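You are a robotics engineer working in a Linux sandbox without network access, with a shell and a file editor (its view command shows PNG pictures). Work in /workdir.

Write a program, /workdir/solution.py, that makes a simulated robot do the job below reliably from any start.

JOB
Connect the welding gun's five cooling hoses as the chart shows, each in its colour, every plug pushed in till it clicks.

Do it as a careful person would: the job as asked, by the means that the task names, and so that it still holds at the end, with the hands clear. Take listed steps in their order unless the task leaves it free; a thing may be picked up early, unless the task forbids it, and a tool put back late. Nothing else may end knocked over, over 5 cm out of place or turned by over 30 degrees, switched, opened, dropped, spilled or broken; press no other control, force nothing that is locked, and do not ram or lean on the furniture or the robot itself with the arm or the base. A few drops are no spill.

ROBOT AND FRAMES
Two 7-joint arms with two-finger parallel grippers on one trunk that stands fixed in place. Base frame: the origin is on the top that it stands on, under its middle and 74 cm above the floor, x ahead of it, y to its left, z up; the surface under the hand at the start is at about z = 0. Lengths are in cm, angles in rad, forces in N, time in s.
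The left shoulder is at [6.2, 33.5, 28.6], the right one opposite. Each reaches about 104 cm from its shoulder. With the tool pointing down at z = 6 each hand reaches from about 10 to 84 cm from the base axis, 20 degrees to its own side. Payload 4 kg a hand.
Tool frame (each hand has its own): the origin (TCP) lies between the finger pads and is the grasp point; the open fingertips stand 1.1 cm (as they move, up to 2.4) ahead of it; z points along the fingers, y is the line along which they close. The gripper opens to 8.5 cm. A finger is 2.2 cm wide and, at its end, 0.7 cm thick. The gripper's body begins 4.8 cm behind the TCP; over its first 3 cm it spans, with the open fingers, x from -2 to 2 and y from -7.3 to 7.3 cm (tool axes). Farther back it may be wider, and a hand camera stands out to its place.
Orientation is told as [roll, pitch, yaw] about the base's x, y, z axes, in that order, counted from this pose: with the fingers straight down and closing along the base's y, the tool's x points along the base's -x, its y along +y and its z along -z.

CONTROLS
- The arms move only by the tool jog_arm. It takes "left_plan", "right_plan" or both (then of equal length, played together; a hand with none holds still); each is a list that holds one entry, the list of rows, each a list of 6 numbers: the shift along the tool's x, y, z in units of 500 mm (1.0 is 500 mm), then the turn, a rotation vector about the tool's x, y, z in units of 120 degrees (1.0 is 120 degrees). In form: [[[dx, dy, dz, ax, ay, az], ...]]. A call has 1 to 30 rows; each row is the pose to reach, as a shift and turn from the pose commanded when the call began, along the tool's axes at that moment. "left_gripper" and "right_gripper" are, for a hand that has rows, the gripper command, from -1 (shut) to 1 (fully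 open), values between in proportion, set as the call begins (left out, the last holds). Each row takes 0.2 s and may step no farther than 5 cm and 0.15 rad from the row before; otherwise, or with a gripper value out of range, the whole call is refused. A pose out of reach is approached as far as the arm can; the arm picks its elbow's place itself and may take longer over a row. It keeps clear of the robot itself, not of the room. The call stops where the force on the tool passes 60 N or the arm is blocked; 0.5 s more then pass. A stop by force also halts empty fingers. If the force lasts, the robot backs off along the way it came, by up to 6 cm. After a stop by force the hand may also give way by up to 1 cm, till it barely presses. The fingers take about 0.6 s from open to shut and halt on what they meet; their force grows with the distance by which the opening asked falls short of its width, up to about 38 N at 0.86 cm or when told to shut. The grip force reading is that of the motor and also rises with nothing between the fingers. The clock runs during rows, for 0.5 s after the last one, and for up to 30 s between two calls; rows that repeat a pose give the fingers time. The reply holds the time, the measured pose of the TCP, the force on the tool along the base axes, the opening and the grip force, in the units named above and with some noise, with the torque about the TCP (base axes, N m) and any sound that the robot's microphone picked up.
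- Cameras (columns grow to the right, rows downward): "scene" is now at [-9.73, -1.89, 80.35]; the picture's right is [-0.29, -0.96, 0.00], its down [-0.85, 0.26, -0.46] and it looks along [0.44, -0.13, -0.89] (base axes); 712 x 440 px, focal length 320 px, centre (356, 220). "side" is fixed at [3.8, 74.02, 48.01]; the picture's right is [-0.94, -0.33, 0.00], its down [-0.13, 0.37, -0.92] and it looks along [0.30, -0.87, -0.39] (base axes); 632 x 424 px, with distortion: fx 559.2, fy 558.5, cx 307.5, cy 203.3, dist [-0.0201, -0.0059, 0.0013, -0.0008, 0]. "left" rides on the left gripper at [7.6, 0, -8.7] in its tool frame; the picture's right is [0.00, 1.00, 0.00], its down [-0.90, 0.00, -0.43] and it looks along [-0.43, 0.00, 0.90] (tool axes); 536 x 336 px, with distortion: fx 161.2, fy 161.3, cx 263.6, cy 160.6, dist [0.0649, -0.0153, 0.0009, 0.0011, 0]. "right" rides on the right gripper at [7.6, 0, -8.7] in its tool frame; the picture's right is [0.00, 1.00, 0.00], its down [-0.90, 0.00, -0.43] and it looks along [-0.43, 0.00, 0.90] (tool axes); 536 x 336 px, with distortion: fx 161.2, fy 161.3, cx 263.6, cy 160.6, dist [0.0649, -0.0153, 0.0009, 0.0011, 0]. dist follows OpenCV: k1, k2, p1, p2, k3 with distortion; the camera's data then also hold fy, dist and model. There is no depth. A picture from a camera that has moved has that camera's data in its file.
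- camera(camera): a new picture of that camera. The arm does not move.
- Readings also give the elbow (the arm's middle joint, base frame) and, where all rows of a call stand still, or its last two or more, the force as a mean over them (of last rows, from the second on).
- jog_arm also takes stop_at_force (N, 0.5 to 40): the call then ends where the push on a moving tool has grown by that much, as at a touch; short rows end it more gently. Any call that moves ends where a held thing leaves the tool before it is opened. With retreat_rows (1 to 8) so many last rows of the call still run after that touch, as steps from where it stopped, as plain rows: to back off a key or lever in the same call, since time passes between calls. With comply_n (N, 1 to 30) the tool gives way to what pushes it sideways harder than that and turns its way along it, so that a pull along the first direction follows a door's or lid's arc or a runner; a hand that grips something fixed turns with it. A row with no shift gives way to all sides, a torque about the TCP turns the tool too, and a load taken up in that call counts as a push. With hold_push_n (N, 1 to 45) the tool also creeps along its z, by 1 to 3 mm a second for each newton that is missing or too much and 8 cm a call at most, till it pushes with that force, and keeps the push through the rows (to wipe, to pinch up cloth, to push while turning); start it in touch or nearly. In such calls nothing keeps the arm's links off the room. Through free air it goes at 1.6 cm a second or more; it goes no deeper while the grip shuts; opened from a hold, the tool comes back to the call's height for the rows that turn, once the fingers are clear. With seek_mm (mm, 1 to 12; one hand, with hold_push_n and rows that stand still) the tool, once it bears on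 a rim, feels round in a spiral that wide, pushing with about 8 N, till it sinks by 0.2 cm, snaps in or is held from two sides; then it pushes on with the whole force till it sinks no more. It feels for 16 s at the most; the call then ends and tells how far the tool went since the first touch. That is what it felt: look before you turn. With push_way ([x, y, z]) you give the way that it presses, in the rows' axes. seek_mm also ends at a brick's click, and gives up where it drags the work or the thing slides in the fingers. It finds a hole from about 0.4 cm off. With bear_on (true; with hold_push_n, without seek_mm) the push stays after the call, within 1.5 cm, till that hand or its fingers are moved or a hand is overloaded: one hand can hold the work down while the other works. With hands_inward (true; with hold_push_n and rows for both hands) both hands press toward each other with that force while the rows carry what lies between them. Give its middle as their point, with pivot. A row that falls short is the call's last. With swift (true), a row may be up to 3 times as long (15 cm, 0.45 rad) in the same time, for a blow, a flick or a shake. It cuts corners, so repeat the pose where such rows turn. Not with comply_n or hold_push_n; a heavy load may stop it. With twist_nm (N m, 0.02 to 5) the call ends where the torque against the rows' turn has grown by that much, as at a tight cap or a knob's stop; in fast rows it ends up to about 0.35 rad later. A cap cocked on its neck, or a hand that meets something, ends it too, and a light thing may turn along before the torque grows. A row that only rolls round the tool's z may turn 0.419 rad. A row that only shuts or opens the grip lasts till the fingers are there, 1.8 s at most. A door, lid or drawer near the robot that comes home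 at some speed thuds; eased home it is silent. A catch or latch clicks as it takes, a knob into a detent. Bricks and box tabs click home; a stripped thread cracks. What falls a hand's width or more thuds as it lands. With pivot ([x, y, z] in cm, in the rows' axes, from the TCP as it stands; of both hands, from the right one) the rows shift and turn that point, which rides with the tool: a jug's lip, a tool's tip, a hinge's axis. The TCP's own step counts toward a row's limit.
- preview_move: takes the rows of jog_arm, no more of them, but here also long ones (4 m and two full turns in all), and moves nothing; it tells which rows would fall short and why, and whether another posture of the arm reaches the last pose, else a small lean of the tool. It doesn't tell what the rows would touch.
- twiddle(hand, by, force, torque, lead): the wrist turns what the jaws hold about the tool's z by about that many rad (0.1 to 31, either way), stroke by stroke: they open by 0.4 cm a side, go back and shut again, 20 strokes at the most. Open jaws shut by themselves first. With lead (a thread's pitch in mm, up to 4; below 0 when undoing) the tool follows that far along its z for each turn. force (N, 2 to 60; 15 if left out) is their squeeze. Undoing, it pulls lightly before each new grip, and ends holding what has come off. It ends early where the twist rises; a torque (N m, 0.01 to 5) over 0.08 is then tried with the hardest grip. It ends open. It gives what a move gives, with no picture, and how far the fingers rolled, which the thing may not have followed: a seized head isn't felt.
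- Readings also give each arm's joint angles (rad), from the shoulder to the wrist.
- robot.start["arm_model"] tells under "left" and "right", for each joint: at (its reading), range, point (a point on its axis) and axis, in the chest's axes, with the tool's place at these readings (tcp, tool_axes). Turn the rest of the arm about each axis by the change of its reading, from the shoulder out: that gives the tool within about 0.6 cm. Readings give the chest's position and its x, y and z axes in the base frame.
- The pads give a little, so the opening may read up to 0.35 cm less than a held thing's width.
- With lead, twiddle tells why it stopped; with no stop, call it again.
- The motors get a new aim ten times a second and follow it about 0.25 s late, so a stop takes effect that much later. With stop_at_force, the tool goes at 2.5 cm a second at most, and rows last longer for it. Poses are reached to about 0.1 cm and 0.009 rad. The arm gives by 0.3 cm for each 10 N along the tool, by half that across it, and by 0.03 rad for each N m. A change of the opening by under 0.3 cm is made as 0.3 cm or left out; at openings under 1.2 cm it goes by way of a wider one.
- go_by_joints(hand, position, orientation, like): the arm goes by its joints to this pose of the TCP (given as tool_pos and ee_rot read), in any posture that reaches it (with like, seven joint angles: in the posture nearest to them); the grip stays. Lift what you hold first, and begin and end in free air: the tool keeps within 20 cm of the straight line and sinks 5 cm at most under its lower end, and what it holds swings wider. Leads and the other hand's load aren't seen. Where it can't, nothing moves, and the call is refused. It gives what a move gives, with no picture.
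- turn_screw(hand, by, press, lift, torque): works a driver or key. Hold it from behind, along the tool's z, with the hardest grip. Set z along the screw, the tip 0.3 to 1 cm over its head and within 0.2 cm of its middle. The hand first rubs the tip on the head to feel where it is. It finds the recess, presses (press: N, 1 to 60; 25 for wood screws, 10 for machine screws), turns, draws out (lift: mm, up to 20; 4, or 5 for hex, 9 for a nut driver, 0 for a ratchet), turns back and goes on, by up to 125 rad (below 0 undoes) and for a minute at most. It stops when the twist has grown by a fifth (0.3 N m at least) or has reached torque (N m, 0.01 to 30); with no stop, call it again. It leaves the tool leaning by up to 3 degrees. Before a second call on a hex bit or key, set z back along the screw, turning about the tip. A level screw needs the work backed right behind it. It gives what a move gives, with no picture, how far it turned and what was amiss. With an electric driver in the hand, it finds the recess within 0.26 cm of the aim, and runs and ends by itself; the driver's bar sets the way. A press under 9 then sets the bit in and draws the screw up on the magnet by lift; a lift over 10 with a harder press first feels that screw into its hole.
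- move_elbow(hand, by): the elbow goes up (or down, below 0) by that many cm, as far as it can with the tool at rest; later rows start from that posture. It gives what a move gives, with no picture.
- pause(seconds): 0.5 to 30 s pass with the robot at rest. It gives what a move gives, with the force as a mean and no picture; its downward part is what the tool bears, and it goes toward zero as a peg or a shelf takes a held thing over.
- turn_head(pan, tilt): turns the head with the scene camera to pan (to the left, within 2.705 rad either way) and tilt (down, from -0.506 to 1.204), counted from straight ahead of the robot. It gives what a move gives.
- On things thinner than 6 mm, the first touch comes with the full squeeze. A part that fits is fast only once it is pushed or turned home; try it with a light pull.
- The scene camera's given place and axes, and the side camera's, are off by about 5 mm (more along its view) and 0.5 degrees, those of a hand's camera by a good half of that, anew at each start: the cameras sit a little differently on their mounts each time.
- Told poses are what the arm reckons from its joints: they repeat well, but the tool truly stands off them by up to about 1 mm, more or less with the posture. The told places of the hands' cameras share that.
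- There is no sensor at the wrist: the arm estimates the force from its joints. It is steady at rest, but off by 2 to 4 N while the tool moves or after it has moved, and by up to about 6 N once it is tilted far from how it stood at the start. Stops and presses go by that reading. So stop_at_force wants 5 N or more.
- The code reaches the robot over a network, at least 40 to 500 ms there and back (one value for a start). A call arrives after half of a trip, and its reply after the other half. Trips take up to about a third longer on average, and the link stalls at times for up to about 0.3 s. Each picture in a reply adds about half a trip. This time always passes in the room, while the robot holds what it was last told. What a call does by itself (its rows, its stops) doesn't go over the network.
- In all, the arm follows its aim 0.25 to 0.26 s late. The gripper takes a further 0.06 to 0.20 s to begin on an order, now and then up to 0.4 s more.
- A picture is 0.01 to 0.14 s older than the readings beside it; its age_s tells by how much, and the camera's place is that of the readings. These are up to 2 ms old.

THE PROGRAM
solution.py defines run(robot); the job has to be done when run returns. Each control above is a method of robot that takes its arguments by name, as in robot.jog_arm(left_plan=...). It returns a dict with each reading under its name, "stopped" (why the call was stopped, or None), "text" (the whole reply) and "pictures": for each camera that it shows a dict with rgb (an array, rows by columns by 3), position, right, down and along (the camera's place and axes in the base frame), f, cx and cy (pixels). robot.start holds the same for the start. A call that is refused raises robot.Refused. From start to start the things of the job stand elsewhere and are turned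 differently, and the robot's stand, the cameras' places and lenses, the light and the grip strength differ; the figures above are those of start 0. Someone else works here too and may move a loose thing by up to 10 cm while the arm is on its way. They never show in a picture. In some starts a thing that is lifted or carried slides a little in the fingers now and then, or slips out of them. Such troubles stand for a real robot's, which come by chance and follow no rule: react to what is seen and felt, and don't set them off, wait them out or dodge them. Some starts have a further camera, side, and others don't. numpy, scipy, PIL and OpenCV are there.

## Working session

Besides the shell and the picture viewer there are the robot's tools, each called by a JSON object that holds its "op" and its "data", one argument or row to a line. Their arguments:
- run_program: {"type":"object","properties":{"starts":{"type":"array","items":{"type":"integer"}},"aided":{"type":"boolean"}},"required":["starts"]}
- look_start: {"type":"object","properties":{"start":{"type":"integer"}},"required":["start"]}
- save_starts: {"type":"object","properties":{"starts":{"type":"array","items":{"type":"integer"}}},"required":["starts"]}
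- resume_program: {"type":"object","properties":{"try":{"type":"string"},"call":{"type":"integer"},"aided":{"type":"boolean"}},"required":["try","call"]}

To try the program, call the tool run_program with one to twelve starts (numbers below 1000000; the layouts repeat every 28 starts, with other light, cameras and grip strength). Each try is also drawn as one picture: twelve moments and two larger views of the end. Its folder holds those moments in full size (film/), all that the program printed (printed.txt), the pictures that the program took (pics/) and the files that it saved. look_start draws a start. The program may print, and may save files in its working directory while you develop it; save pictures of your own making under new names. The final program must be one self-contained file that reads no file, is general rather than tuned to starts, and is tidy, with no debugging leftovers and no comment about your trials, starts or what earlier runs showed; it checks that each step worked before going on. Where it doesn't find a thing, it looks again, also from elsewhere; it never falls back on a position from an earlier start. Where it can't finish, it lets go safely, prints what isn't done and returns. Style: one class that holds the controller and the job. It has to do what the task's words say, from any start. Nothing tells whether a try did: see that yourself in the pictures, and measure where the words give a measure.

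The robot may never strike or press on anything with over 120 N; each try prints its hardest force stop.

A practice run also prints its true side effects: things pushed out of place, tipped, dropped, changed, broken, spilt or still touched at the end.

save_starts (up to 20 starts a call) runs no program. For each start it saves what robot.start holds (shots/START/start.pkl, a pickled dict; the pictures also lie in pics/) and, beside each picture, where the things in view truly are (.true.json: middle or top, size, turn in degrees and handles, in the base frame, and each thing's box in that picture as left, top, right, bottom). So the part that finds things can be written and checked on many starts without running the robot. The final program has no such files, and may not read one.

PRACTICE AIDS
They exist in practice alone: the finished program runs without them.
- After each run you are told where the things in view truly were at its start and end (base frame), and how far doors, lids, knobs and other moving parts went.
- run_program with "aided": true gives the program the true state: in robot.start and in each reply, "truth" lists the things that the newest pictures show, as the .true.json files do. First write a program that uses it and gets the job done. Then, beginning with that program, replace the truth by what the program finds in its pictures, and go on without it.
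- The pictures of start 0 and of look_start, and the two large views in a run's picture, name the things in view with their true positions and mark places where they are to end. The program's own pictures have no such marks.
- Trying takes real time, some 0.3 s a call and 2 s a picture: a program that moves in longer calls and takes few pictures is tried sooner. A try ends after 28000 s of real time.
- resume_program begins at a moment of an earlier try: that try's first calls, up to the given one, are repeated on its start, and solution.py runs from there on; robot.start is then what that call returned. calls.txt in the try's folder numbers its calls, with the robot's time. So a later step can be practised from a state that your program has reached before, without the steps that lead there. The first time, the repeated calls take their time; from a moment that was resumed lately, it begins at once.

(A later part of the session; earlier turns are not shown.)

{"op": "run_program", "data": {
  "starts": [224,225,226,227,228,229,230,231,232,233,234,235]
}}

```text
start 224: the program ran to its end; ended at 1135 s after 611 calls; force stops 0; side effects: none; picture: runs/032_start224/film.png
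truly, at the start (base frame, cm): blue cooling hose middle [26.1, -4.2, 0.4]; blue hose plug middle [27.2, 19.6, 0.8], turned 176.0 degrees; blue hose plug middle [26.2, -28.1, 0.8], turned 2.0 degrees; blue cooling hose middle [39.5, -11.6, 0.4]; blue hose plug middle [44.0, 11.8, 0.8], turned 170.0 degrees; blue hose plug middle [36.2, -35.3, 0.8], turned -9.0 degrees; yellow cooling hose middle [43.4, -12.9, 0.6]; yellow hose plug middle [40.9, 4.3, 0.9], turned 25.0 degrees; yellow hose plug middle [45.2, -30.2, 0.8], turned -174.0 degrees; red cooling hose middle [20.1, -9.1, 0.4]; red hose plug middle [14.7, 19.9, 0.8], turned 14.0 degrees; red hose plug middle [24.5, -38.1, 0.8], turned 11.0 degrees; red cooling hose middle [32.9, -6.3, 0.4]; red hose plug middle [32.4, 23.1, 0.8], turned 4.0 degrees; red hose plug middle [32.5, -35.7, 0.8], turned 1.0 degrees; wiper caddy middle [41.5, 39.0, 3.0], turned -90.0 degrees
truly, at the end (base frame, cm): blue cooling hose middle [35.2, -0.3, 3.0]; blue hose plug middle [47.5, 4.9, 4.5], turned -112.0 degrees; blue hose plug middle [47.5, -5.5, 6.0], turned 90.0 degrees; blue cooling hose middle [36.5, -12.6, 2.5]; blue hose plug middle [47.5, 0.6, 4.5], turned 92.0 degrees; blue hose plug middle [47.5, -25.8, 3.6], turned -53.0 degrees; yellow cooling hose middle [38.1, -13.5, 6.6]; yellow hose plug middle [47.5, -10.5, 6.0], turned 91.0 degrees; yellow hose plug middle [47.5, -16.5, 9.2], turned -88.0 degrees; red cooling hose middle [34.7, -3.9, 4.4]; red hose plug middle [47.5, 13.5, 4.5], turned 87.0 degrees; red hose plug middle [47.5, -20.8, 9.2], turned -62.0 degrees; red cooling hose middle [35.9, -10.4, 1.8]; red hose plug middle [47.5, 9.2, 4.5], turned 121.0 degrees; red hose plug middle [47.5, -30.1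, 3.6], turned 86.0 degrees; wiper caddy middle [41.5, 39.0, 3.0], turned -90.0 degrees
Port E: the fingers do not hold what they should.
Port E: the plug has slid too far in the fingers.
All five hoses are connected and have clicked.

start 225: the program ran to its end; ended at 1059 s after 579 calls; force stops 0; side effects: none; picture: runs/032_start225/film.png
truly, at the start (base frame, cm): blue cooling hose middle [30.4, -25.8, 0.4]; blue hose plug middle [26.0, -2.4, 0.8], turned -172.0 degrees; blue hose plug middle [39.6, -47.5, 0.8], turned 29.0 degrees; blue cooling hose middle [38.3, -28.8, 0.7]; blue hose plug middle [28.9, -6.8, 0.8], turned -155.0 degrees; blue hose plug middle [46.1, -51.4, 0.8], turned 14.0 degrees; yellow cooling hose middle [45.4, -12.5, 0.5]; yellow hose plug middle [44.0, 4.9, 0.8], turned 174.0 degrees; yellow hose plug middle [46.4, -29.9, 0.8], turned 176.0 degrees; red cooling hose middle [25.5, -16.7, 0.4]; red hose plug middle [22.9, 12.6, 0.8], turned 8.0 degrees; red hose plug middle [27.0, -46.1, 0.8], turned 4.0 degrees; red cooling hose middle [36.9, -17.3, 0.6]; red hose plug middle [41.0, 11.7, 0.8], turned -6.0 degrees; red hose plug middle [29.0, -45.5, 0.9], turned 97.0 degrees
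truly, at the end (base frame, cm): blue cooling hose middle [35.2, -5.5, 3.1]; blue hose plug middle [47.5, -0.1, 4.5], turned 90.0 degrees; blue hose plug middle [47.5, -10.5, 6.0], turned 79.0 degrees; blue cooling hose middle [36.6, -17.6, 2.2]; blue hose plug middle [47.4, -4.4, 4.5], turned 99.0 degrees; blue hose plug middle [47.5, -30.8, 3.6], turned 89.0 degrees; yellow cooling hose middle [38.0, -18.6, 6.8]; yellow hose plug middle [47.5, -15.5, 6.0], turned -92.0 degrees; yellow hose plug middle [47.5, -21.5, 9.2], turned 90.0 degrees; red cooling hose middle [34.8, -8.9, 4.4]; red hose plug middle [47.5, 8.5, 4.5], turned 103.0 degrees; red hose plug middle [47.5, -25.8, 9.2], turned -89.0 degrees; red cooling hose middle [35.7, -15.3, 1.9]; red hose plug middle [47.5, 4.2, 4.5], turned 114.0 degrees; red hose plug middle [47.5, -35.1, 3.6], turned 88.0 degrees; wiper caddy middle [41.5, 34.0, 3.0], turned -90.0 degrees
All five hoses are connected and have clicked.

start 226: the program ran to its end; ended at 1382 s after 635 calls; force stops 0; side effects: none; picture: runs/032_start226/film.png
truly, at the start (base frame, cm): blue cooling hose middle [20.2, -25.9, 0.7]; blue hose plug middle [27.1, -3.1, 1.5], turned 159.0 degrees; blue hose plug middle [16.3, -49.4, 0.8], turned -8.0 degrees; blue cooling hose middle [39.2, -19.6, 0.4]; blue hose plug middle [38.7, 4.3, 0.8], turned -177.0 degrees; blue hose plug middle [40.9, -43.5, 0.8], turned 3.0 degrees; yellow cooling hose middle [37.4, -19.1, 1.0]; yellow hose plug middle [32.1, -2.6, 0.8], turned -160.0 degrees; yellow hose plug middle [39.5, -36.2, 0.9], turned 8.0 degrees; red cooling hose middle [25.6, -22.0, 0.4]; red hose plug middle [19.0, 6.5, 0.8], turned 15.0 degrees; red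 hose plug middle [30.8, -51.0, 0.8], turned 12.0 degrees; red cooling hose middle [31.7, -22.2, 0.4]; red hose plug middle [26.1, 6.7, 0.8], turned 12.0 degrees; red hose plug middle [36.6, -51.3, 0.8], turned 11.0 degrees
truly, at the end (base frame, cm): blue cooling hose middle [30.2, -10.5, 3.0]; blue hose plug middle [42.5, -5.1, 4.5], turned 98.0 degrees; blue hose plug middle [42.5, -15.5, 6.0], turned 89.0 degrees; blue cooling hose middle [31.6, -22.7, 2.2]; blue hose plug middle [42.5, -9.4, 4.5], turned -92.0 degrees; blue hose plug middle [42.5, -35.8, 3.6], turned -85.0 degrees; yellow cooling hose middle [33.0, -23.4, 7.1]; yellow hose plug middle [42.4, -20.4, 6.0], turned 89.0 degrees; yellow hose plug middle [42.5, -26.5, 9.2], turned 91.0 degrees; red cooling hose middle [29.7, -13.9, 4.4]; red hose plug middle [42.5, 3.5, 4.5], turned 103.0 degrees; red hose plug middle [42.5, -30.8, 9.2], turned 89.0 degrees; red cooling hose middle [30.7, -20.4, 1.8]; red hose plug middle [42.5, -0.8, 4.5], turned 111.0 degrees; red hose plug middle [42.5, -40.1, 3.6], turned 83.0 degrees; wiper caddy middle [36.5, 29.0, 3.0], turned -90.0 degrees
Port H: the plug has slid too far in the fingers.
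All five hoses are connected and have clicked.

start 227: the program ran to its end; ended at 1060 s after 611 calls; force stops 0; side effects: none; picture: runs/032_start227/film.png
truly, at the start (base frame, cm): blue cooling hose middle [25.6, -15.6, 0.4]; blue hose plug middle [28.6, 8.1, 0.8], turned 172.0 degrees; blue hose plug middle [23.6, -39.4, 0.8], turned -3.0 degrees; blue cooling hose middle [36.9, -0.6, 0.4]; blue hose plug middle [38.6, 23.3, 0.8], turned 174.0 degrees; blue hose plug middle [36.3, -24.5, 0.8], turned 1.0 degrees; yellow cooling hose middle [42.8, -4.3, 0.5]; yellow hose plug middle [43.3, 13.1, 0.8], turned 167.0 degrees; yellow hose plug middle [41.8, -21.7, 0.8], turned 169.0 degrees; red cooling hose middle [22.3, -1.0, 0.4]; red hose plug middle [20.7, 28.3, 0.8], turned 6.0 degrees; red hose plug middle [22.9, -30.4, 0.8], turned 3.0 degrees; red cooling hose middle [34.2, -7.0, 0.4]; red hose plug middle [32.2, 22.4, 0.8], turned 7.0 degrees; red hose plug middle [35.3, -36.4, 0.8], turned 4.0 degrees
truly, at the end (base frame, cm): blue cooling hose middle [35.2, 4.6, 3.1]; blue hose plug middle [47.5, 9.9, 4.5], turned -100.0 degrees; blue hose plug middle [47.5, -0.5, 6.0], turned 89.0 degrees; blue cooling hose middle [36.5, -7.6, 2.5]; blue hose plug middle [47.5, 5.6, 4.5], turned 98.0 degrees; blue hose plug middle [47.5, -20.8, 3.6], turned 90.0 degrees; yellow cooling hose middle [38.0, -8.4, 6.8]; yellow hose plug middle [47.5, -5.5, 6.0], turned 90.0 degrees; yellow hose plug middle [47.5, -11.5, 9.2], turned -89.0 degrees; red cooling hose middle [34.8, 1.1, 4.4]; red hose plug middle [47.5, 18.5, 4.5], turned 89.0 degrees; red hose plug middle [47.5, -15.8, 9.2], turned 64.0 degrees; red cooling hose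 middle [35.9, -5.4, 1.9]; red hose plug middle [47.5, 14.2, 4.5], turned 100.0 degrees; red hose plug middle [47.5, -25.1, 3.6], turned 89.0 degrees; wiper caddy middle [41.5, 44.0, 3.0], turned -90.0 degrees
All five hoses are connected and have clicked.

start 228: the program ran to its end; ended at 1207 s after 603 calls; force stops 0; side effects: none; picture: runs/032_start228/film.png
truly, at the start (base frame, cm): blue cooling hose middle [27.0, -16.0, 0.4]; blue hose plug middle [27.9, 7.9, 0.8], turned 177.0 degrees; blue hose plug middle [27.2, -39.9, 0.8], turned 2.0 degrees; blue cooling hose middle [34.7, -7.8, 0.4]; blue hose plug middle [36.1, 16.1, 0.8], turned 178.0 degrees; blue hose plug middle [34.3, -31.7, 0.8], turned 0.0 degrees; yellow cooling hose middle [39.0, -3.3, 0.9]; yellow hose plug middle [31.9, 12.6, 0.8], turned 24.0 degrees; yellow hose plug middle [47.3, -18.6, 0.8], turned -152.0 degrees; red cooling hose middle [21.8, -11.5, 0.4]; red hose plug middle [18.8, 17.7, 0.8], turned 9.0 degrees; red hose plug middle [23.8, -40.9, 0.8], turned 6.0 degrees; red cooling hose middle [41.6, -14.2, 0.4]; red hose plug middle [44.4, 15.1, 0.8], turned -7.0 degrees; red hose plug middle [38.5, -43.5, 0.8], turned -5.0 degrees
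truly, at the end (base frame, cm): blue cooling hose middle [35.2, -5.3, 3.0]; blue hose plug middle [47.5, -0.1, 4.5], turned 121.0 degrees; blue hose plug middle [47.5, -10.5, 6.0], turned 90.0 degrees; blue cooling hose middle [36.5, -17.6, 2.4]; blue hose plug middle [47.5, -4.4, 4.5], turned 92.0 degrees; blue hose plug middle [47.5, -30.8, 3.6], turned 81.0 degrees; yellow cooling hose middle [38.1, -18.7, 7.1]; yellow hose plug middle [47.5, -15.5, 6.0], turned -90.0 degrees; yellow hose plug middle [47.5, -21.5, 9.2], turned -89.0 degrees; red cooling hose middle [34.7, -8.8, 4.4]; red hose plug middle [47.5, 8.5, 4.5], turned -91.0 degrees; red hose plug middle [47.5, -25.8, 9.2], turned 88.0 degrees; red cooling hose middle [35.9, -15.4, 1.8]; red hose plug middle [47.5, 4.2, 4.5], turned 94.0 degrees; red hose plug middle [47.5, -35.1, 3.6], turned 8.0 degrees; wiper caddy middle [41.5, 34.0, 3.0], turned -90.0 degrees
Port E: the plug has slid too far in the fingers.
All five hoses are connected and have clicked.

start 229: the program ran to its end; ended at 1529 s after 785 calls; force stops 0; side effects: none; picture: runs/032_start229/film.png
truly, at the start (base frame, cm): blue cooling hose middle [17.9, -15.1, 0.6]; blue hose plug middle [19.0, 8.7, 0.9], turned -2.0 degrees; blue hose plug middle [19.5, -38.9, 0.9], turned -173.0 degrees; blue cooling hose middle [36.4, -25.6, 0.4]; blue hose plug middle [35.6, -1.7, 0.8], turned -179.0 degrees; blue hose plug middle [38.2, -49.4, 0.8], turned 6.0 degrees; yellow cooling hose middle [27.5, -8.0, 0.5]; yellow hose plug middle [27.4, 9.4, 0.8], turned -179.0 degrees; yellow hose plug middle [25.4, -25.2, 0.8], turned -8.0 degrees; red cooling hose middle [17.7, -11.8, 0.6]; red hose plug middle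 [16.5, 17.5, 0.9], turned 89.0 degrees; red hose plug middle [17.0, -41.1, 0.8], turned 170.0 degrees; red cooling hose middle [30.1, -17.7, 0.4]; red hose plug middle [33.4, 11.6, 0.8], turned -6.0 degrees; red hose plug middle [25.6, -46.7, 0.8], turned -8.0 degrees
truly, at the end (base frame, cm): blue cooling hose middle [25.1, -5.2, 3.3]; blue hose plug middle [37.5, -0.1, 4.5], turned -91.0 degrees; blue hose plug middle [37.5, -10.5, 6.0], turned -86.0 degrees; blue cooling hose middle [26.6, -17.7, 2.2]; blue hose plug middle [37.5, -4.4, 4.5], turned 93.0 degrees; blue hose plug middle [37.5, -30.8, 3.6], turned 88.0 degrees; yellow cooling hose middle [28.0, -18.3, 6.9]; yellow hose plug middle [37.5, -15.5, 6.0], turned 90.0 degrees; yellow hose plug middle [37.5, -21.5, 9.2], turned 90.0 degrees; red cooling hose middle [25.0, -8.9, 3.7]; red hose plug middle [37.5, 8.5, 4.5], turned 92.0 degrees; red hose plug middle [37.5, -25.8, 9.2], turned 89.0 degrees; red cooling hose middle [25.7, -15.5, 1.9]; red hose plug middle [37.5, 4.2, 4.5], turned -94.0 degrees; red hose plug middle [37.5, -35.1, 3.6], turned -83.0 degrees; wiper caddy middle [31.5, 34.0, 3.0], turned -90.0 degrees
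Port F: the plug has slid too far in the fingers.
Port E: the fingers do not hold what they should.
the right hand did not get through
Port E: something is in the way of the fingers.
Port E: something is in the way of the fingers.
All five hoses are connected and have clicked.

start 230: the program ran to its end; ended at 1277 s after 627 calls; force stops 0; side effects: none; picture: runs/032_start230/film.png
truly, at the start (base frame, cm): blue cooling hose middle [23.2, -1.0, 0.7]; blue hose plug middle [27.6, 22.5, 0.8], turned 165.0 degrees; blue hose plug middle [20.1, -24.5, 0.8], turned -10.0 degrees; blue cooling hose middle [35.8, -6.9, 0.4]; blue hose plug middle [34.3, 17.0, 0.8], turned -178.0 degrees; blue hose plug middle [38.4, -30.7, 0.8], turned 8.0 degrees; yellow cooling hose middle [41.4, 6.6, 0.5]; yellow hose plug middle [38.7, 23.8, 0.8], turned 178.0 degrees; yellow hose plug middle [43.5, -10.7, 0.8], turned 180.0 degrees; red cooling hose middle [21.6, -3.2, 1.1]; red hose plug middle [20.0, 26.1, 0.8], turned 7.0 degrees; red hose plug middle [22.9, -32.4, 0.8], turned 173.0 degrees; red cooling hose middle [31.7, -2.7, 0.4]; red hose plug middle [31.6, 26.7, 0.8], turned 4.0 degrees; red hose plug middle [30.7, -32.1, 0.8], turned 0.0 degrees
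truly, at the end (base frame, cm): blue cooling hose middle [35.3, 4.8, 3.8]; blue hose plug middle [47.5, 9.9, 4.5], turned 90.0 degrees; blue hose plug middle [47.5, -0.5, 6.0], turned 91.0 degrees; blue cooling hose middle [36.5, -7.7, 2.5]; blue hose plug middle [47.5, 5.6, 4.5], turned 94.0 degrees; blue hose plug middle [47.5, -20.8, 3.6], turned 78.0 degrees; yellow cooling hose middle [38.2, -8.7, 5.8]; yellow hose plug middle [47.5, -5.5, 6.0], turned 90.0 degrees; yellow hose plug middle [47.5, -11.5, 9.2], turned -87.0 degrees; red cooling hose middle [35.4, 2.7, 4.8]; red hose plug middle [47.5, 18.5, 4.5], turned -90.0 degrees; red hose plug middle [47.5, -15.7, 9.2], turned -91.0 degrees; red cooling hose middle [35.9, -5.4, 1.8]; red hose plug middle [47.5, 14.2, 4.5], turned 93.0 degrees; red hose plug middle [47.5, -25.1, 3.6], turned 86.0 degrees; wiper caddy middle [41.5, 44.0, 3.0], turned -90.0 degrees
Port E: something is in the way of the fingers.
Port E: something is in the way of the fingers.
All five hoses are connected and have clicked.

start 231: the program ran to its end; ended at 1292 s after 721 calls; force stops 0; side effects: none; picture: runs/032_start231/film.png
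truly, at the start (base frame, cm): blue cooling hose middle [16.2, -27.9, 0.7]; blue hose plug middle [3.8, -7.9, 0.8], turned -141.0 degrees; blue hose plug middle [23.1, -50.6, 0.8], turned 7.0 degrees; blue cooling hose middle [39.5, -16.4, 0.4]; blue hose plug middle [39.5, 7.5, 0.8], turned 179.0 degrees; blue hose plug middle [40.6, -40.3, 0.8], turned 5.0 degrees; yellow cooling hose middle [36.1, -14.4, 0.5]; yellow hose plug middle [35.2, 2.9, 0.8], turned 172.0 degrees; yellow hose plug middle [36.3, -31.9, 0.8], turned 174.0 degrees; red cooling hose middle [14.2, -22.5, 0.4]; red hose plug middle [14.2, 6.9, 0.8], turned -1.0 degrees; red hose plug middle [14.2, -52.0, 0.8], turned 0.0 degrees; red cooling hose middle [30.8, -26.1, 0.4]; red hose plug middle [24.5, 2.6, 0.8], turned 15.0 degrees; red hose plug middle [36.1, -55.1, 0.8], turned 13.0 degrees
truly, at the end (base frame, cm): blue cooling hose middle [30.2, -15.6, 3.2]; blue hose plug middle [42.5, -10.1, 4.5], turned 90.0 degrees; blue hose plug middle [42.5, -20.5, 6.0], turned 89.0 degrees; blue cooling hose middle [31.6, -27.5, 2.1]; blue hose plug middle [42.5, -14.4, 4.5], turned 101.0 degrees; blue hose plug middle [42.5, -40.8, 3.6], turned 89.0 degrees; yellow cooling hose middle [33.0, -28.4, 6.9]; yellow hose plug middle [42.5, -25.5, 6.0], turned 90.0 degrees; yellow hose plug middle [42.5, -31.5, 9.2], turned 89.0 degrees; red cooling hose middle [29.7, -18.7, 4.5]; red hose plug middle [42.5, -1.5, 4.5], turned 170.0 degrees; red hose plug middle [42.5, -35.8, 9.2], turned 90.0 degrees; red cooling hose middle [30.7, -25.6, 2.2]; red hose plug middle [42.5, -5.8, 4.5], turned 93.0 degrees; red hose plug middle [42.5, -45.1, 3.6], turned 58.0 degrees; wiper caddy middle [36.5,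 24.0, 3.0], turned -90.0 degrees
All five hoses are connected and have clicked.

start 232: the program ran to its end; ended at 954 s after 538 calls; force stops 0; side effects: none; picture: runs/032_start232/film.png
truly, at the start (base frame, cm): blue cooling hose middle [26.5, -20.4, 0.4]; blue hose plug middle [26.5, 3.5, 0.8], turned 179.0 degrees; blue hose plug middle [27.5, -44.3, 0.8], turned 4.0 degrees; blue cooling hose middle [44.8, -38.3, 0.4]; blue hose plug middle [46.5, -14.5, 0.8], turned -165.0 degrees; blue hose plug middle [44.2, -62.3, 0.8], turned -3.0 degrees; yellow cooling hose middle [47.2, -28.0, 0.9]; yellow hose plug middle [43.9, -11.0, 0.9], turned 18.0 degrees; yellow hose plug middle [48.4, -45.4, 0.8], turned 178.0 degrees; red cooling hose middle [23.8, -33.3, 0.4]; red hose plug middle [22.2, -4.0, 0.8], turned 6.0 degrees; red hose plug middle [24.4, -62.7, 0.8], turned 3.0 degrees; red cooling hose middle [45.1, -31.4, 1.2]; red hose plug middle [45.3, -2.2, 0.9], turned 11.0 degrees; red hose plug middle [40.0, -60.2, 0.8], turned 161.0 degrees; wiper caddy middle [41.5, 19.0, 3.0], turned -90.0 degrees
truly, at the end (base frame, cm): blue cooling hose middle [35.1, -20.3, 3.6]; blue hose plug middle [47.5, -15.1, 4.5], turned -122.0 degrees; blue hose plug middle [47.5, -25.5, 6.0], turned 89.0 degrees; blue cooling hose middle [36.5, -32.7, 2.2]; blue hose plug middle [47.5, -19.4, 4.5], turned 92.0 degrees; blue hose plug middle [47.5, -45.8, 3.6], turned -81.0 degrees; yellow cooling hose middle [38.3, -33.4, 6.3]; yellow hose plug middle [47.5, -30.5, 6.0], turned -91.0 degrees; yellow hose plug middle [47.5, -36.5, 9.2], turned -89.0 degrees; red cooling hose middle [34.9, -24.0, 4.0]; red hose plug middle [47.5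, -6.5, 4.5], turned 113.0 degrees; red hose plug middle [47.5, -40.8, 9.2], turned 90.0 degrees; red cooling hose middle [36.5, -30.7, 3.9]; red hose plug middle [47.5, -10.8, 4.5], turned -90.0 degrees; red hose plug middle [47.5, -50.1, 3.6], turned -91.0 degrees; caddy end panel middle [41.0, 42.5, 4.5], turned -90.0 degrees
All five hoses are connected and have clicked.

start 233: the program ran to its end; ended at 1257 s after 713 calls; force stops 0; side effects: none; picture: runs/032_start233/film.png
truly, at the start (base frame, cm): blue cooling hose middle [31.6, -1.6, 0.7]; blue hose plug middle [37.1, 21.6, 0.8], turned 173.0 degrees; blue hose plug middle [23.4, -24.0, 0.8], turned -29.0 degrees; blue cooling hose middle [37.6, -10.4, 1.0]; blue hose plug middle [31.9, 12.4, 0.9], turned -160.0 degrees; blue hose plug middle [35.9, -33.8, 0.8], turned -14.0 degrees; yellow cooling hose middle [41.4, -3.6, 0.5]; yellow hose plug middle [42.2, 13.8, 0.8], turned -5.0 degrees; yellow hose plug middle [40.3, -21.0, 0.8], turned 179.0 degrees; red cooling hose middle [27.5, -20.0, 0.9]; red hose plug middle [19.7, 8.4, 0.8], turned 20.0 degrees; red hose plug middle [34.2, -48.6, 0.9], turned 172.0 degrees; red cooling hose middle [31.9, -7.0, 0.6]; red hose plug middle [29.4, 21.7, 0.8], turned 8.0 degrees; red hose plug middle [26.3, -35.1, 0.9], turned 87.0 degrees
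truly, at the end (base frame, cm): blue cooling hose middle [35.5, -1.3, 3.0]; blue hose plug middle [47.5, 4.9, 4.5], turned -90.0 degrees; blue hose plug middle [47.5, -5.5, 6.0], turned 91.0 degrees; blue cooling hose middle [36.6, -12.6, 2.1]; blue hose plug middle [47.5, 0.6, 4.5], turned 95.0 degrees; blue hose plug middle [47.5, -25.8, 3.6], turned -70.0 degrees; yellow cooling hose middle [38.0, -13.5, 6.8]; yellow hose plug middle [47.5, -10.4, 6.0], turned -95.0 degrees; yellow hose plug middle [47.5, -16.5, 9.2], turned 89.0 degrees; red cooling hose middle [35.7, -5.4, 4.2]; red hose plug middle [47.5, 13.5, 4.5], turned 91.0 degrees; red hose plug middle [47.5, -20.8, 9.2], turned 91.0 degrees; red cooling hose middle [35.7, -9.6, 2.6]; red hose plug middle [47.5, 9.2, 4.5], turned 111.0 degrees; red hose plug middle [47.5, -30.0, 3.6], turned 87.0 degrees; wiper caddy middle [41.5, 39.0, 3.0], turned -90.0 degrees
Port E: the plug has slid too far in the fingers.
All five hoses are connected and have clicked.

start 234: the program ran to its end; ended at 1482 s after 727 calls; force stops 0; side effects: none; picture: runs/032_start234/film.png
truly, at the start (base frame, cm): blue cooling hose middle [19.1, -13.0, 0.4]; blue hose plug middle [18.5, 10.9, 0.8], turned -175.0 degrees; blue hose plug middle [20.1, -36.9, 0.8], turned 1.0 degrees; blue cooling hose middle [25.8, -14.1, 0.4]; blue hose plug middle [24.9, 9.8, 0.8], turned -179.0 degrees; blue hose plug middle [27.7, -37.9, 0.8], turned 7.0 degrees; yellow cooling hose middle [37.1, -11.6, 0.5]; yellow hose plug middle [36.8, 5.8, 0.8], turned 169.0 degrees; yellow hose plug middle [36.7, -29.0, 0.8], turned 172.0 degrees; red cooling hose middle [14.8, -15.7, 0.4]; red hose plug middle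 [10.8, 13.4, 0.8], turned 8.0 degrees; red hose plug middle [18.2, -45.0, 0.8], turned 8.0 degrees; red cooling hose middle [31.9, -10.9, 0.4]; red hose plug middle [30.7, 18.4, 0.8], turned 5.0 degrees; red hose plug middle [32.0, -40.3, 0.8], turned 2.0 degrees
truly, at the end (base frame, cm): blue cooling hose middle [25.2, -5.5, 3.0]; blue hose plug middle [37.5, -0.1, 4.5], turned 106.0 degrees; blue hose plug middle [37.5, -10.5, 6.0], turned 89.0 degrees; blue cooling hose middle [26.5, -17.6, 2.4]; blue hose plug middle [37.5, -4.4, 4.5], turned -132.0 degrees; blue hose plug middle [37.5, -30.8, 3.6], turned 89.0 degrees; yellow cooling hose middle [28.0, -18.6, 6.7]; yellow hose plug middle [37.5, -15.5, 6.0], turned -91.0 degrees; yellow hose plug middle [37.5, -21.5, 9.2], turned 82.0 degrees; red cooling hose middle [24.7, -9.1, 4.4]; red hose plug middle [37.5, 8.5, 4.5], turned 116.0 degrees; red hose plug middle [37.5, -25.8, 9.2], turned 90.0 degrees; red cooling hose middle [25.9, -15.4, 1.8]; red hose plug middle [37.5, 4.2, 4.5], turned -110.0 degrees; red hose plug middle [37.5, -35.1, 3.6], turned -80.0 degrees; wiper caddy middle [31.5, 34.0, 3.0], turned -90.0 degrees
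Port F: the right hand did not get through.
Port G: the plug cannot be taken well where it lies now.
Port E: the fingers do not hold what they should.
Port H: the plug has slid too far in the fingers.
All five hoses are connected and have clicked.

start 235: the program ran to its end; ended at 1604 s after 864 calls; force stops 0; side effects: none; picture: runs/032_start235/film.png
truly, at the start (base frame, cm): blue cooling hose middle [22.3, -9.3, 0.4]; blue hose plug middle [21.6, 14.6, 0.8], turned -180.0 degrees; blue hose plug middle [24.1, -33.1, 0.8], turned 6.0 degrees; blue cooling hose middle [34.9, -25.0, 0.4]; blue hose plug middle [39.2, -1.5, 0.8], turned -4.0 degrees; blue hose plug middle [30.2, -48.5, 0.8], turned -13.0 degrees; yellow cooling hose middle [42.6, -3.3, 0.5]; yellow hose plug middle [41.9, 14.0, 0.8], turned 5.0 degrees; yellow hose plug middle [41.5, -20.6, 0.8], turned 174.0 degrees; red cooling hose middle [16.1, -23.0, 0.4]; red hose plug middle [14.4, 6.4, 0.8], turned 6.0 degrees; red hose plug middle [16.8, -52.4, 0.8], turned 3.0 degrees; red cooling hose middle [26.8, -13.2, 0.4]; red hose plug middle [27.4, 16.2, 0.8], turned 2.0 degrees; red hose plug middle [25.3, -42.5, 0.8], turned -1.0 degrees
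truly, at the end (base frame, cm): blue cooling hose middle [29.9, -5.4, 5.0]; blue hose plug middle [42.5, -0.1, 4.5], turned 100.0 degrees; blue hose plug middle [42.5, -10.5, 6.0], turned 90.0 degrees; blue cooling hose middle [31.9, -18.1, 4.5]; blue hose plug middle [42.5, -4.4, 4.5], turned -92.0 degrees; blue hose plug middle [42.5, -30.8, 3.6], turned 83.0 degrees; yellow cooling hose middle [33.0, -17.9, 6.5]; yellow hose plug middle [42.5, -15.5, 6.0], turned 90.0 degrees; yellow hose plug middle [42.5, -21.5, 9.2], turned 90.0 degrees; red cooling hose middle [30.4, -9.8, 5.0]; red hose plug middle [42.5, 8.5, 4.5], turned 92.0 degrees; red hose plug middle [42.5, -25.8, 9.2], turned -34.0 degrees; red cooling hose middle [31.2, -15.5, 3.9]; red hose plug middle [42.5, 4.2, 4.5], turned 118.0 degrees; red hose plug middle [42.5, -35.1, 3.6], turned 88.0 degrees; wiper caddy middle [36.5, 34.0, 3.0], turned -90.0 degrees
Port G: the plug has slid too far in the fingers.
Port G: the plug has slid too far in the fingers.
Port G: something is in the way of the fingers.
Port E: the plug has slid too far in the fingers.
All five hoses are connected and have clicked.
```

```bash
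cd /workdir && cat ends.py | head -30; python ends.py 032; ls -la v/a.png; cmp final_v7.py solution.py && echo same
```

```text
import sys,glob,cv2,numpy as np
I=[]
for d in sorted(glob.glob(f'runs/{sys.argv[1]}_*')):
    im=cv2.imread(sorted(glob.glob(d+'/film/*'))[-1]); h,w=im.shape[:2]
    im=cv2.resize(im[:int(h*.8),int(w*.15):int(w*.85)],(480,336),interpolation=cv2.INTER_AREA); cv2.putText(im,d[14:],(5,20),0,0.7,(0,255,255),2); I.append(im)
while len(I)%4: I.append(0*I[0])
cv2.imwrite('v/a.png',np.vstack([np.hstack(I[k:k+4]) for k in range(0,len(I),4)]))
-rw-r--r-- 1 agent agent 2413565 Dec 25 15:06 v/a.png
same
```

View /workdir/v/a.png

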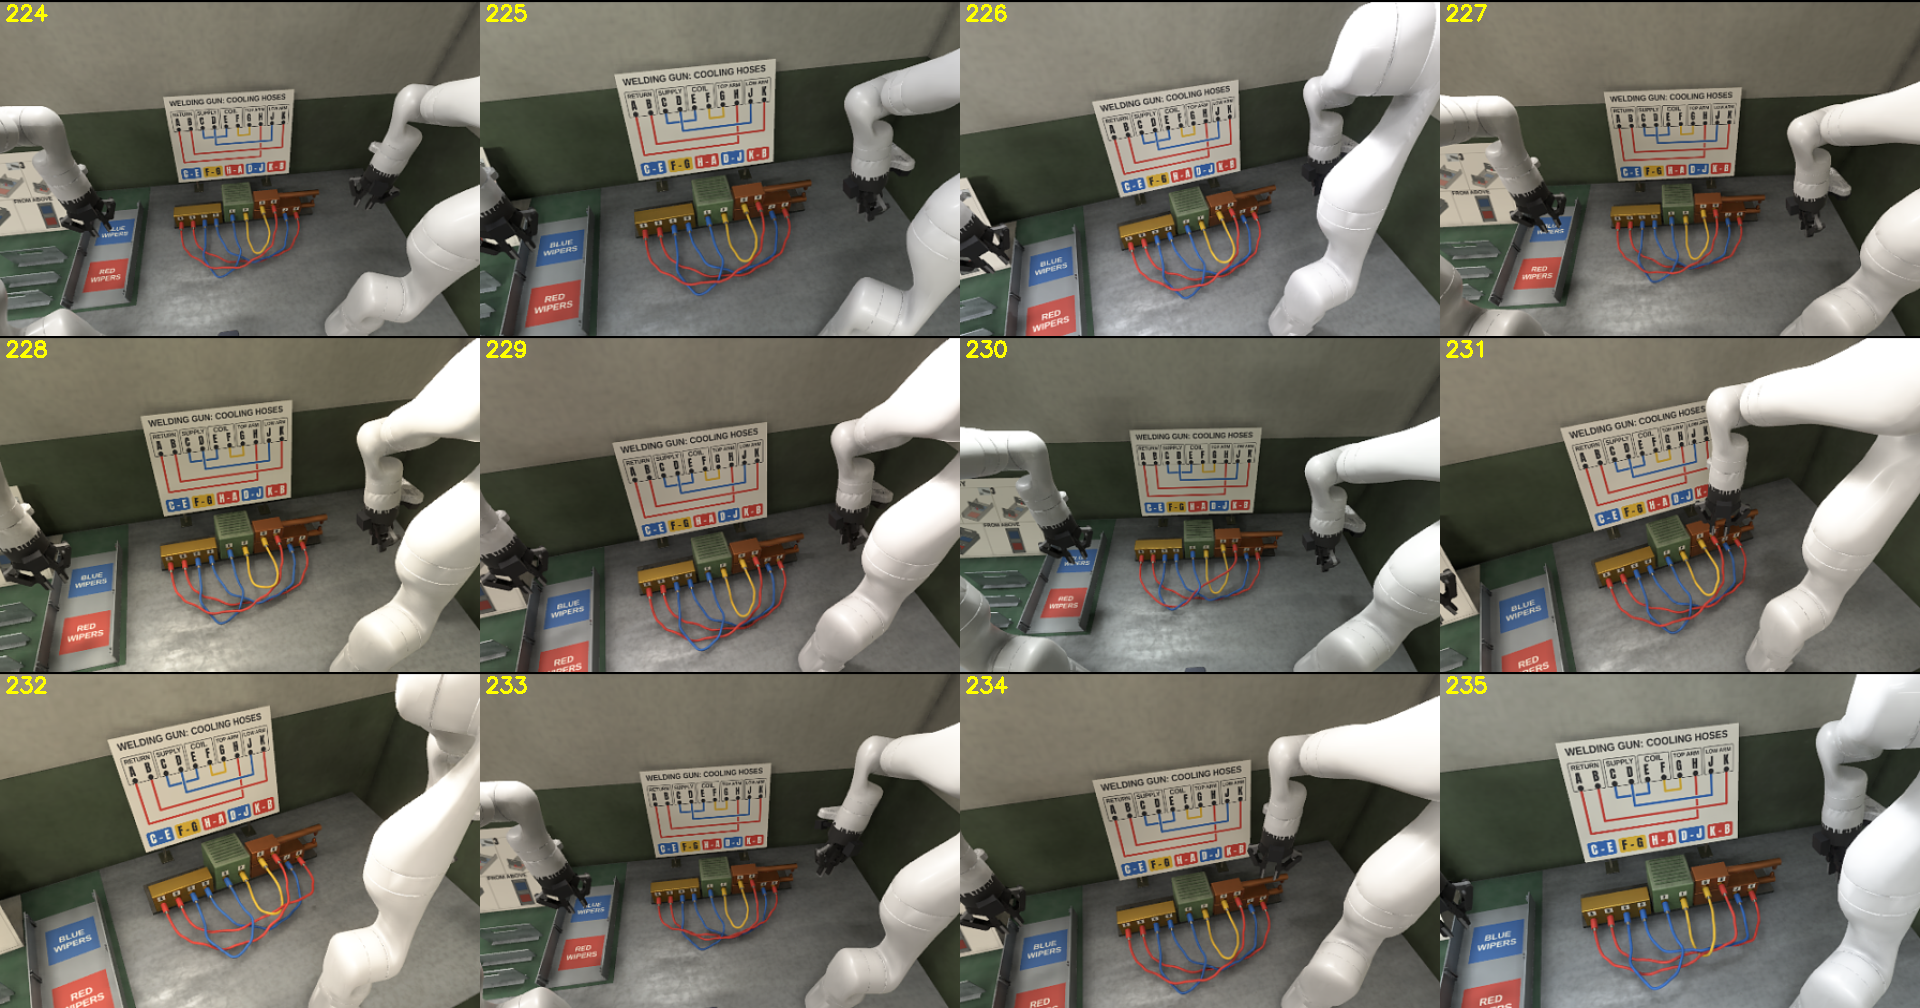

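View /workdir/runs/032_start235/film.png

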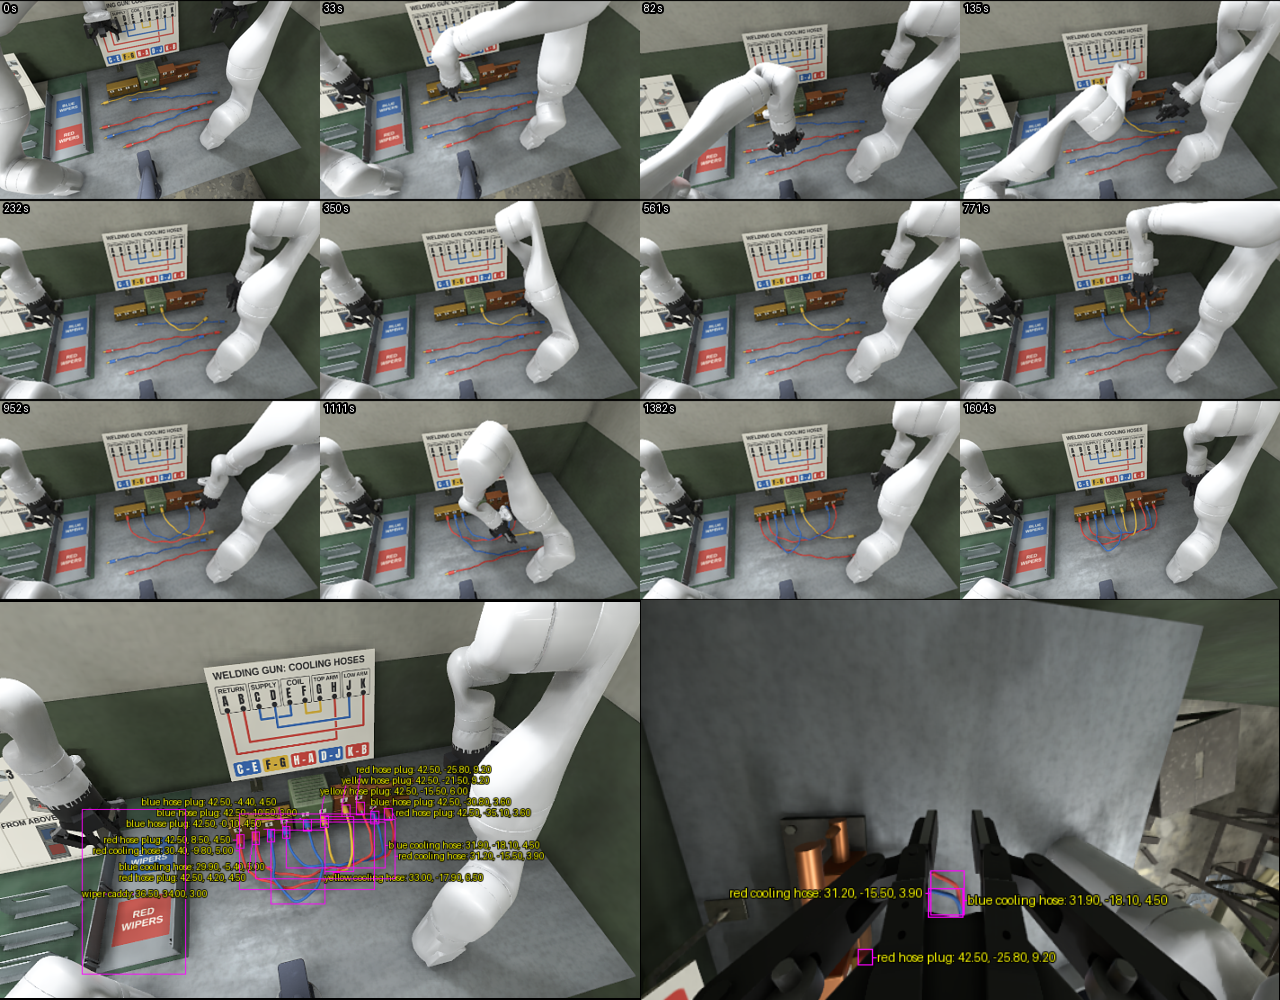

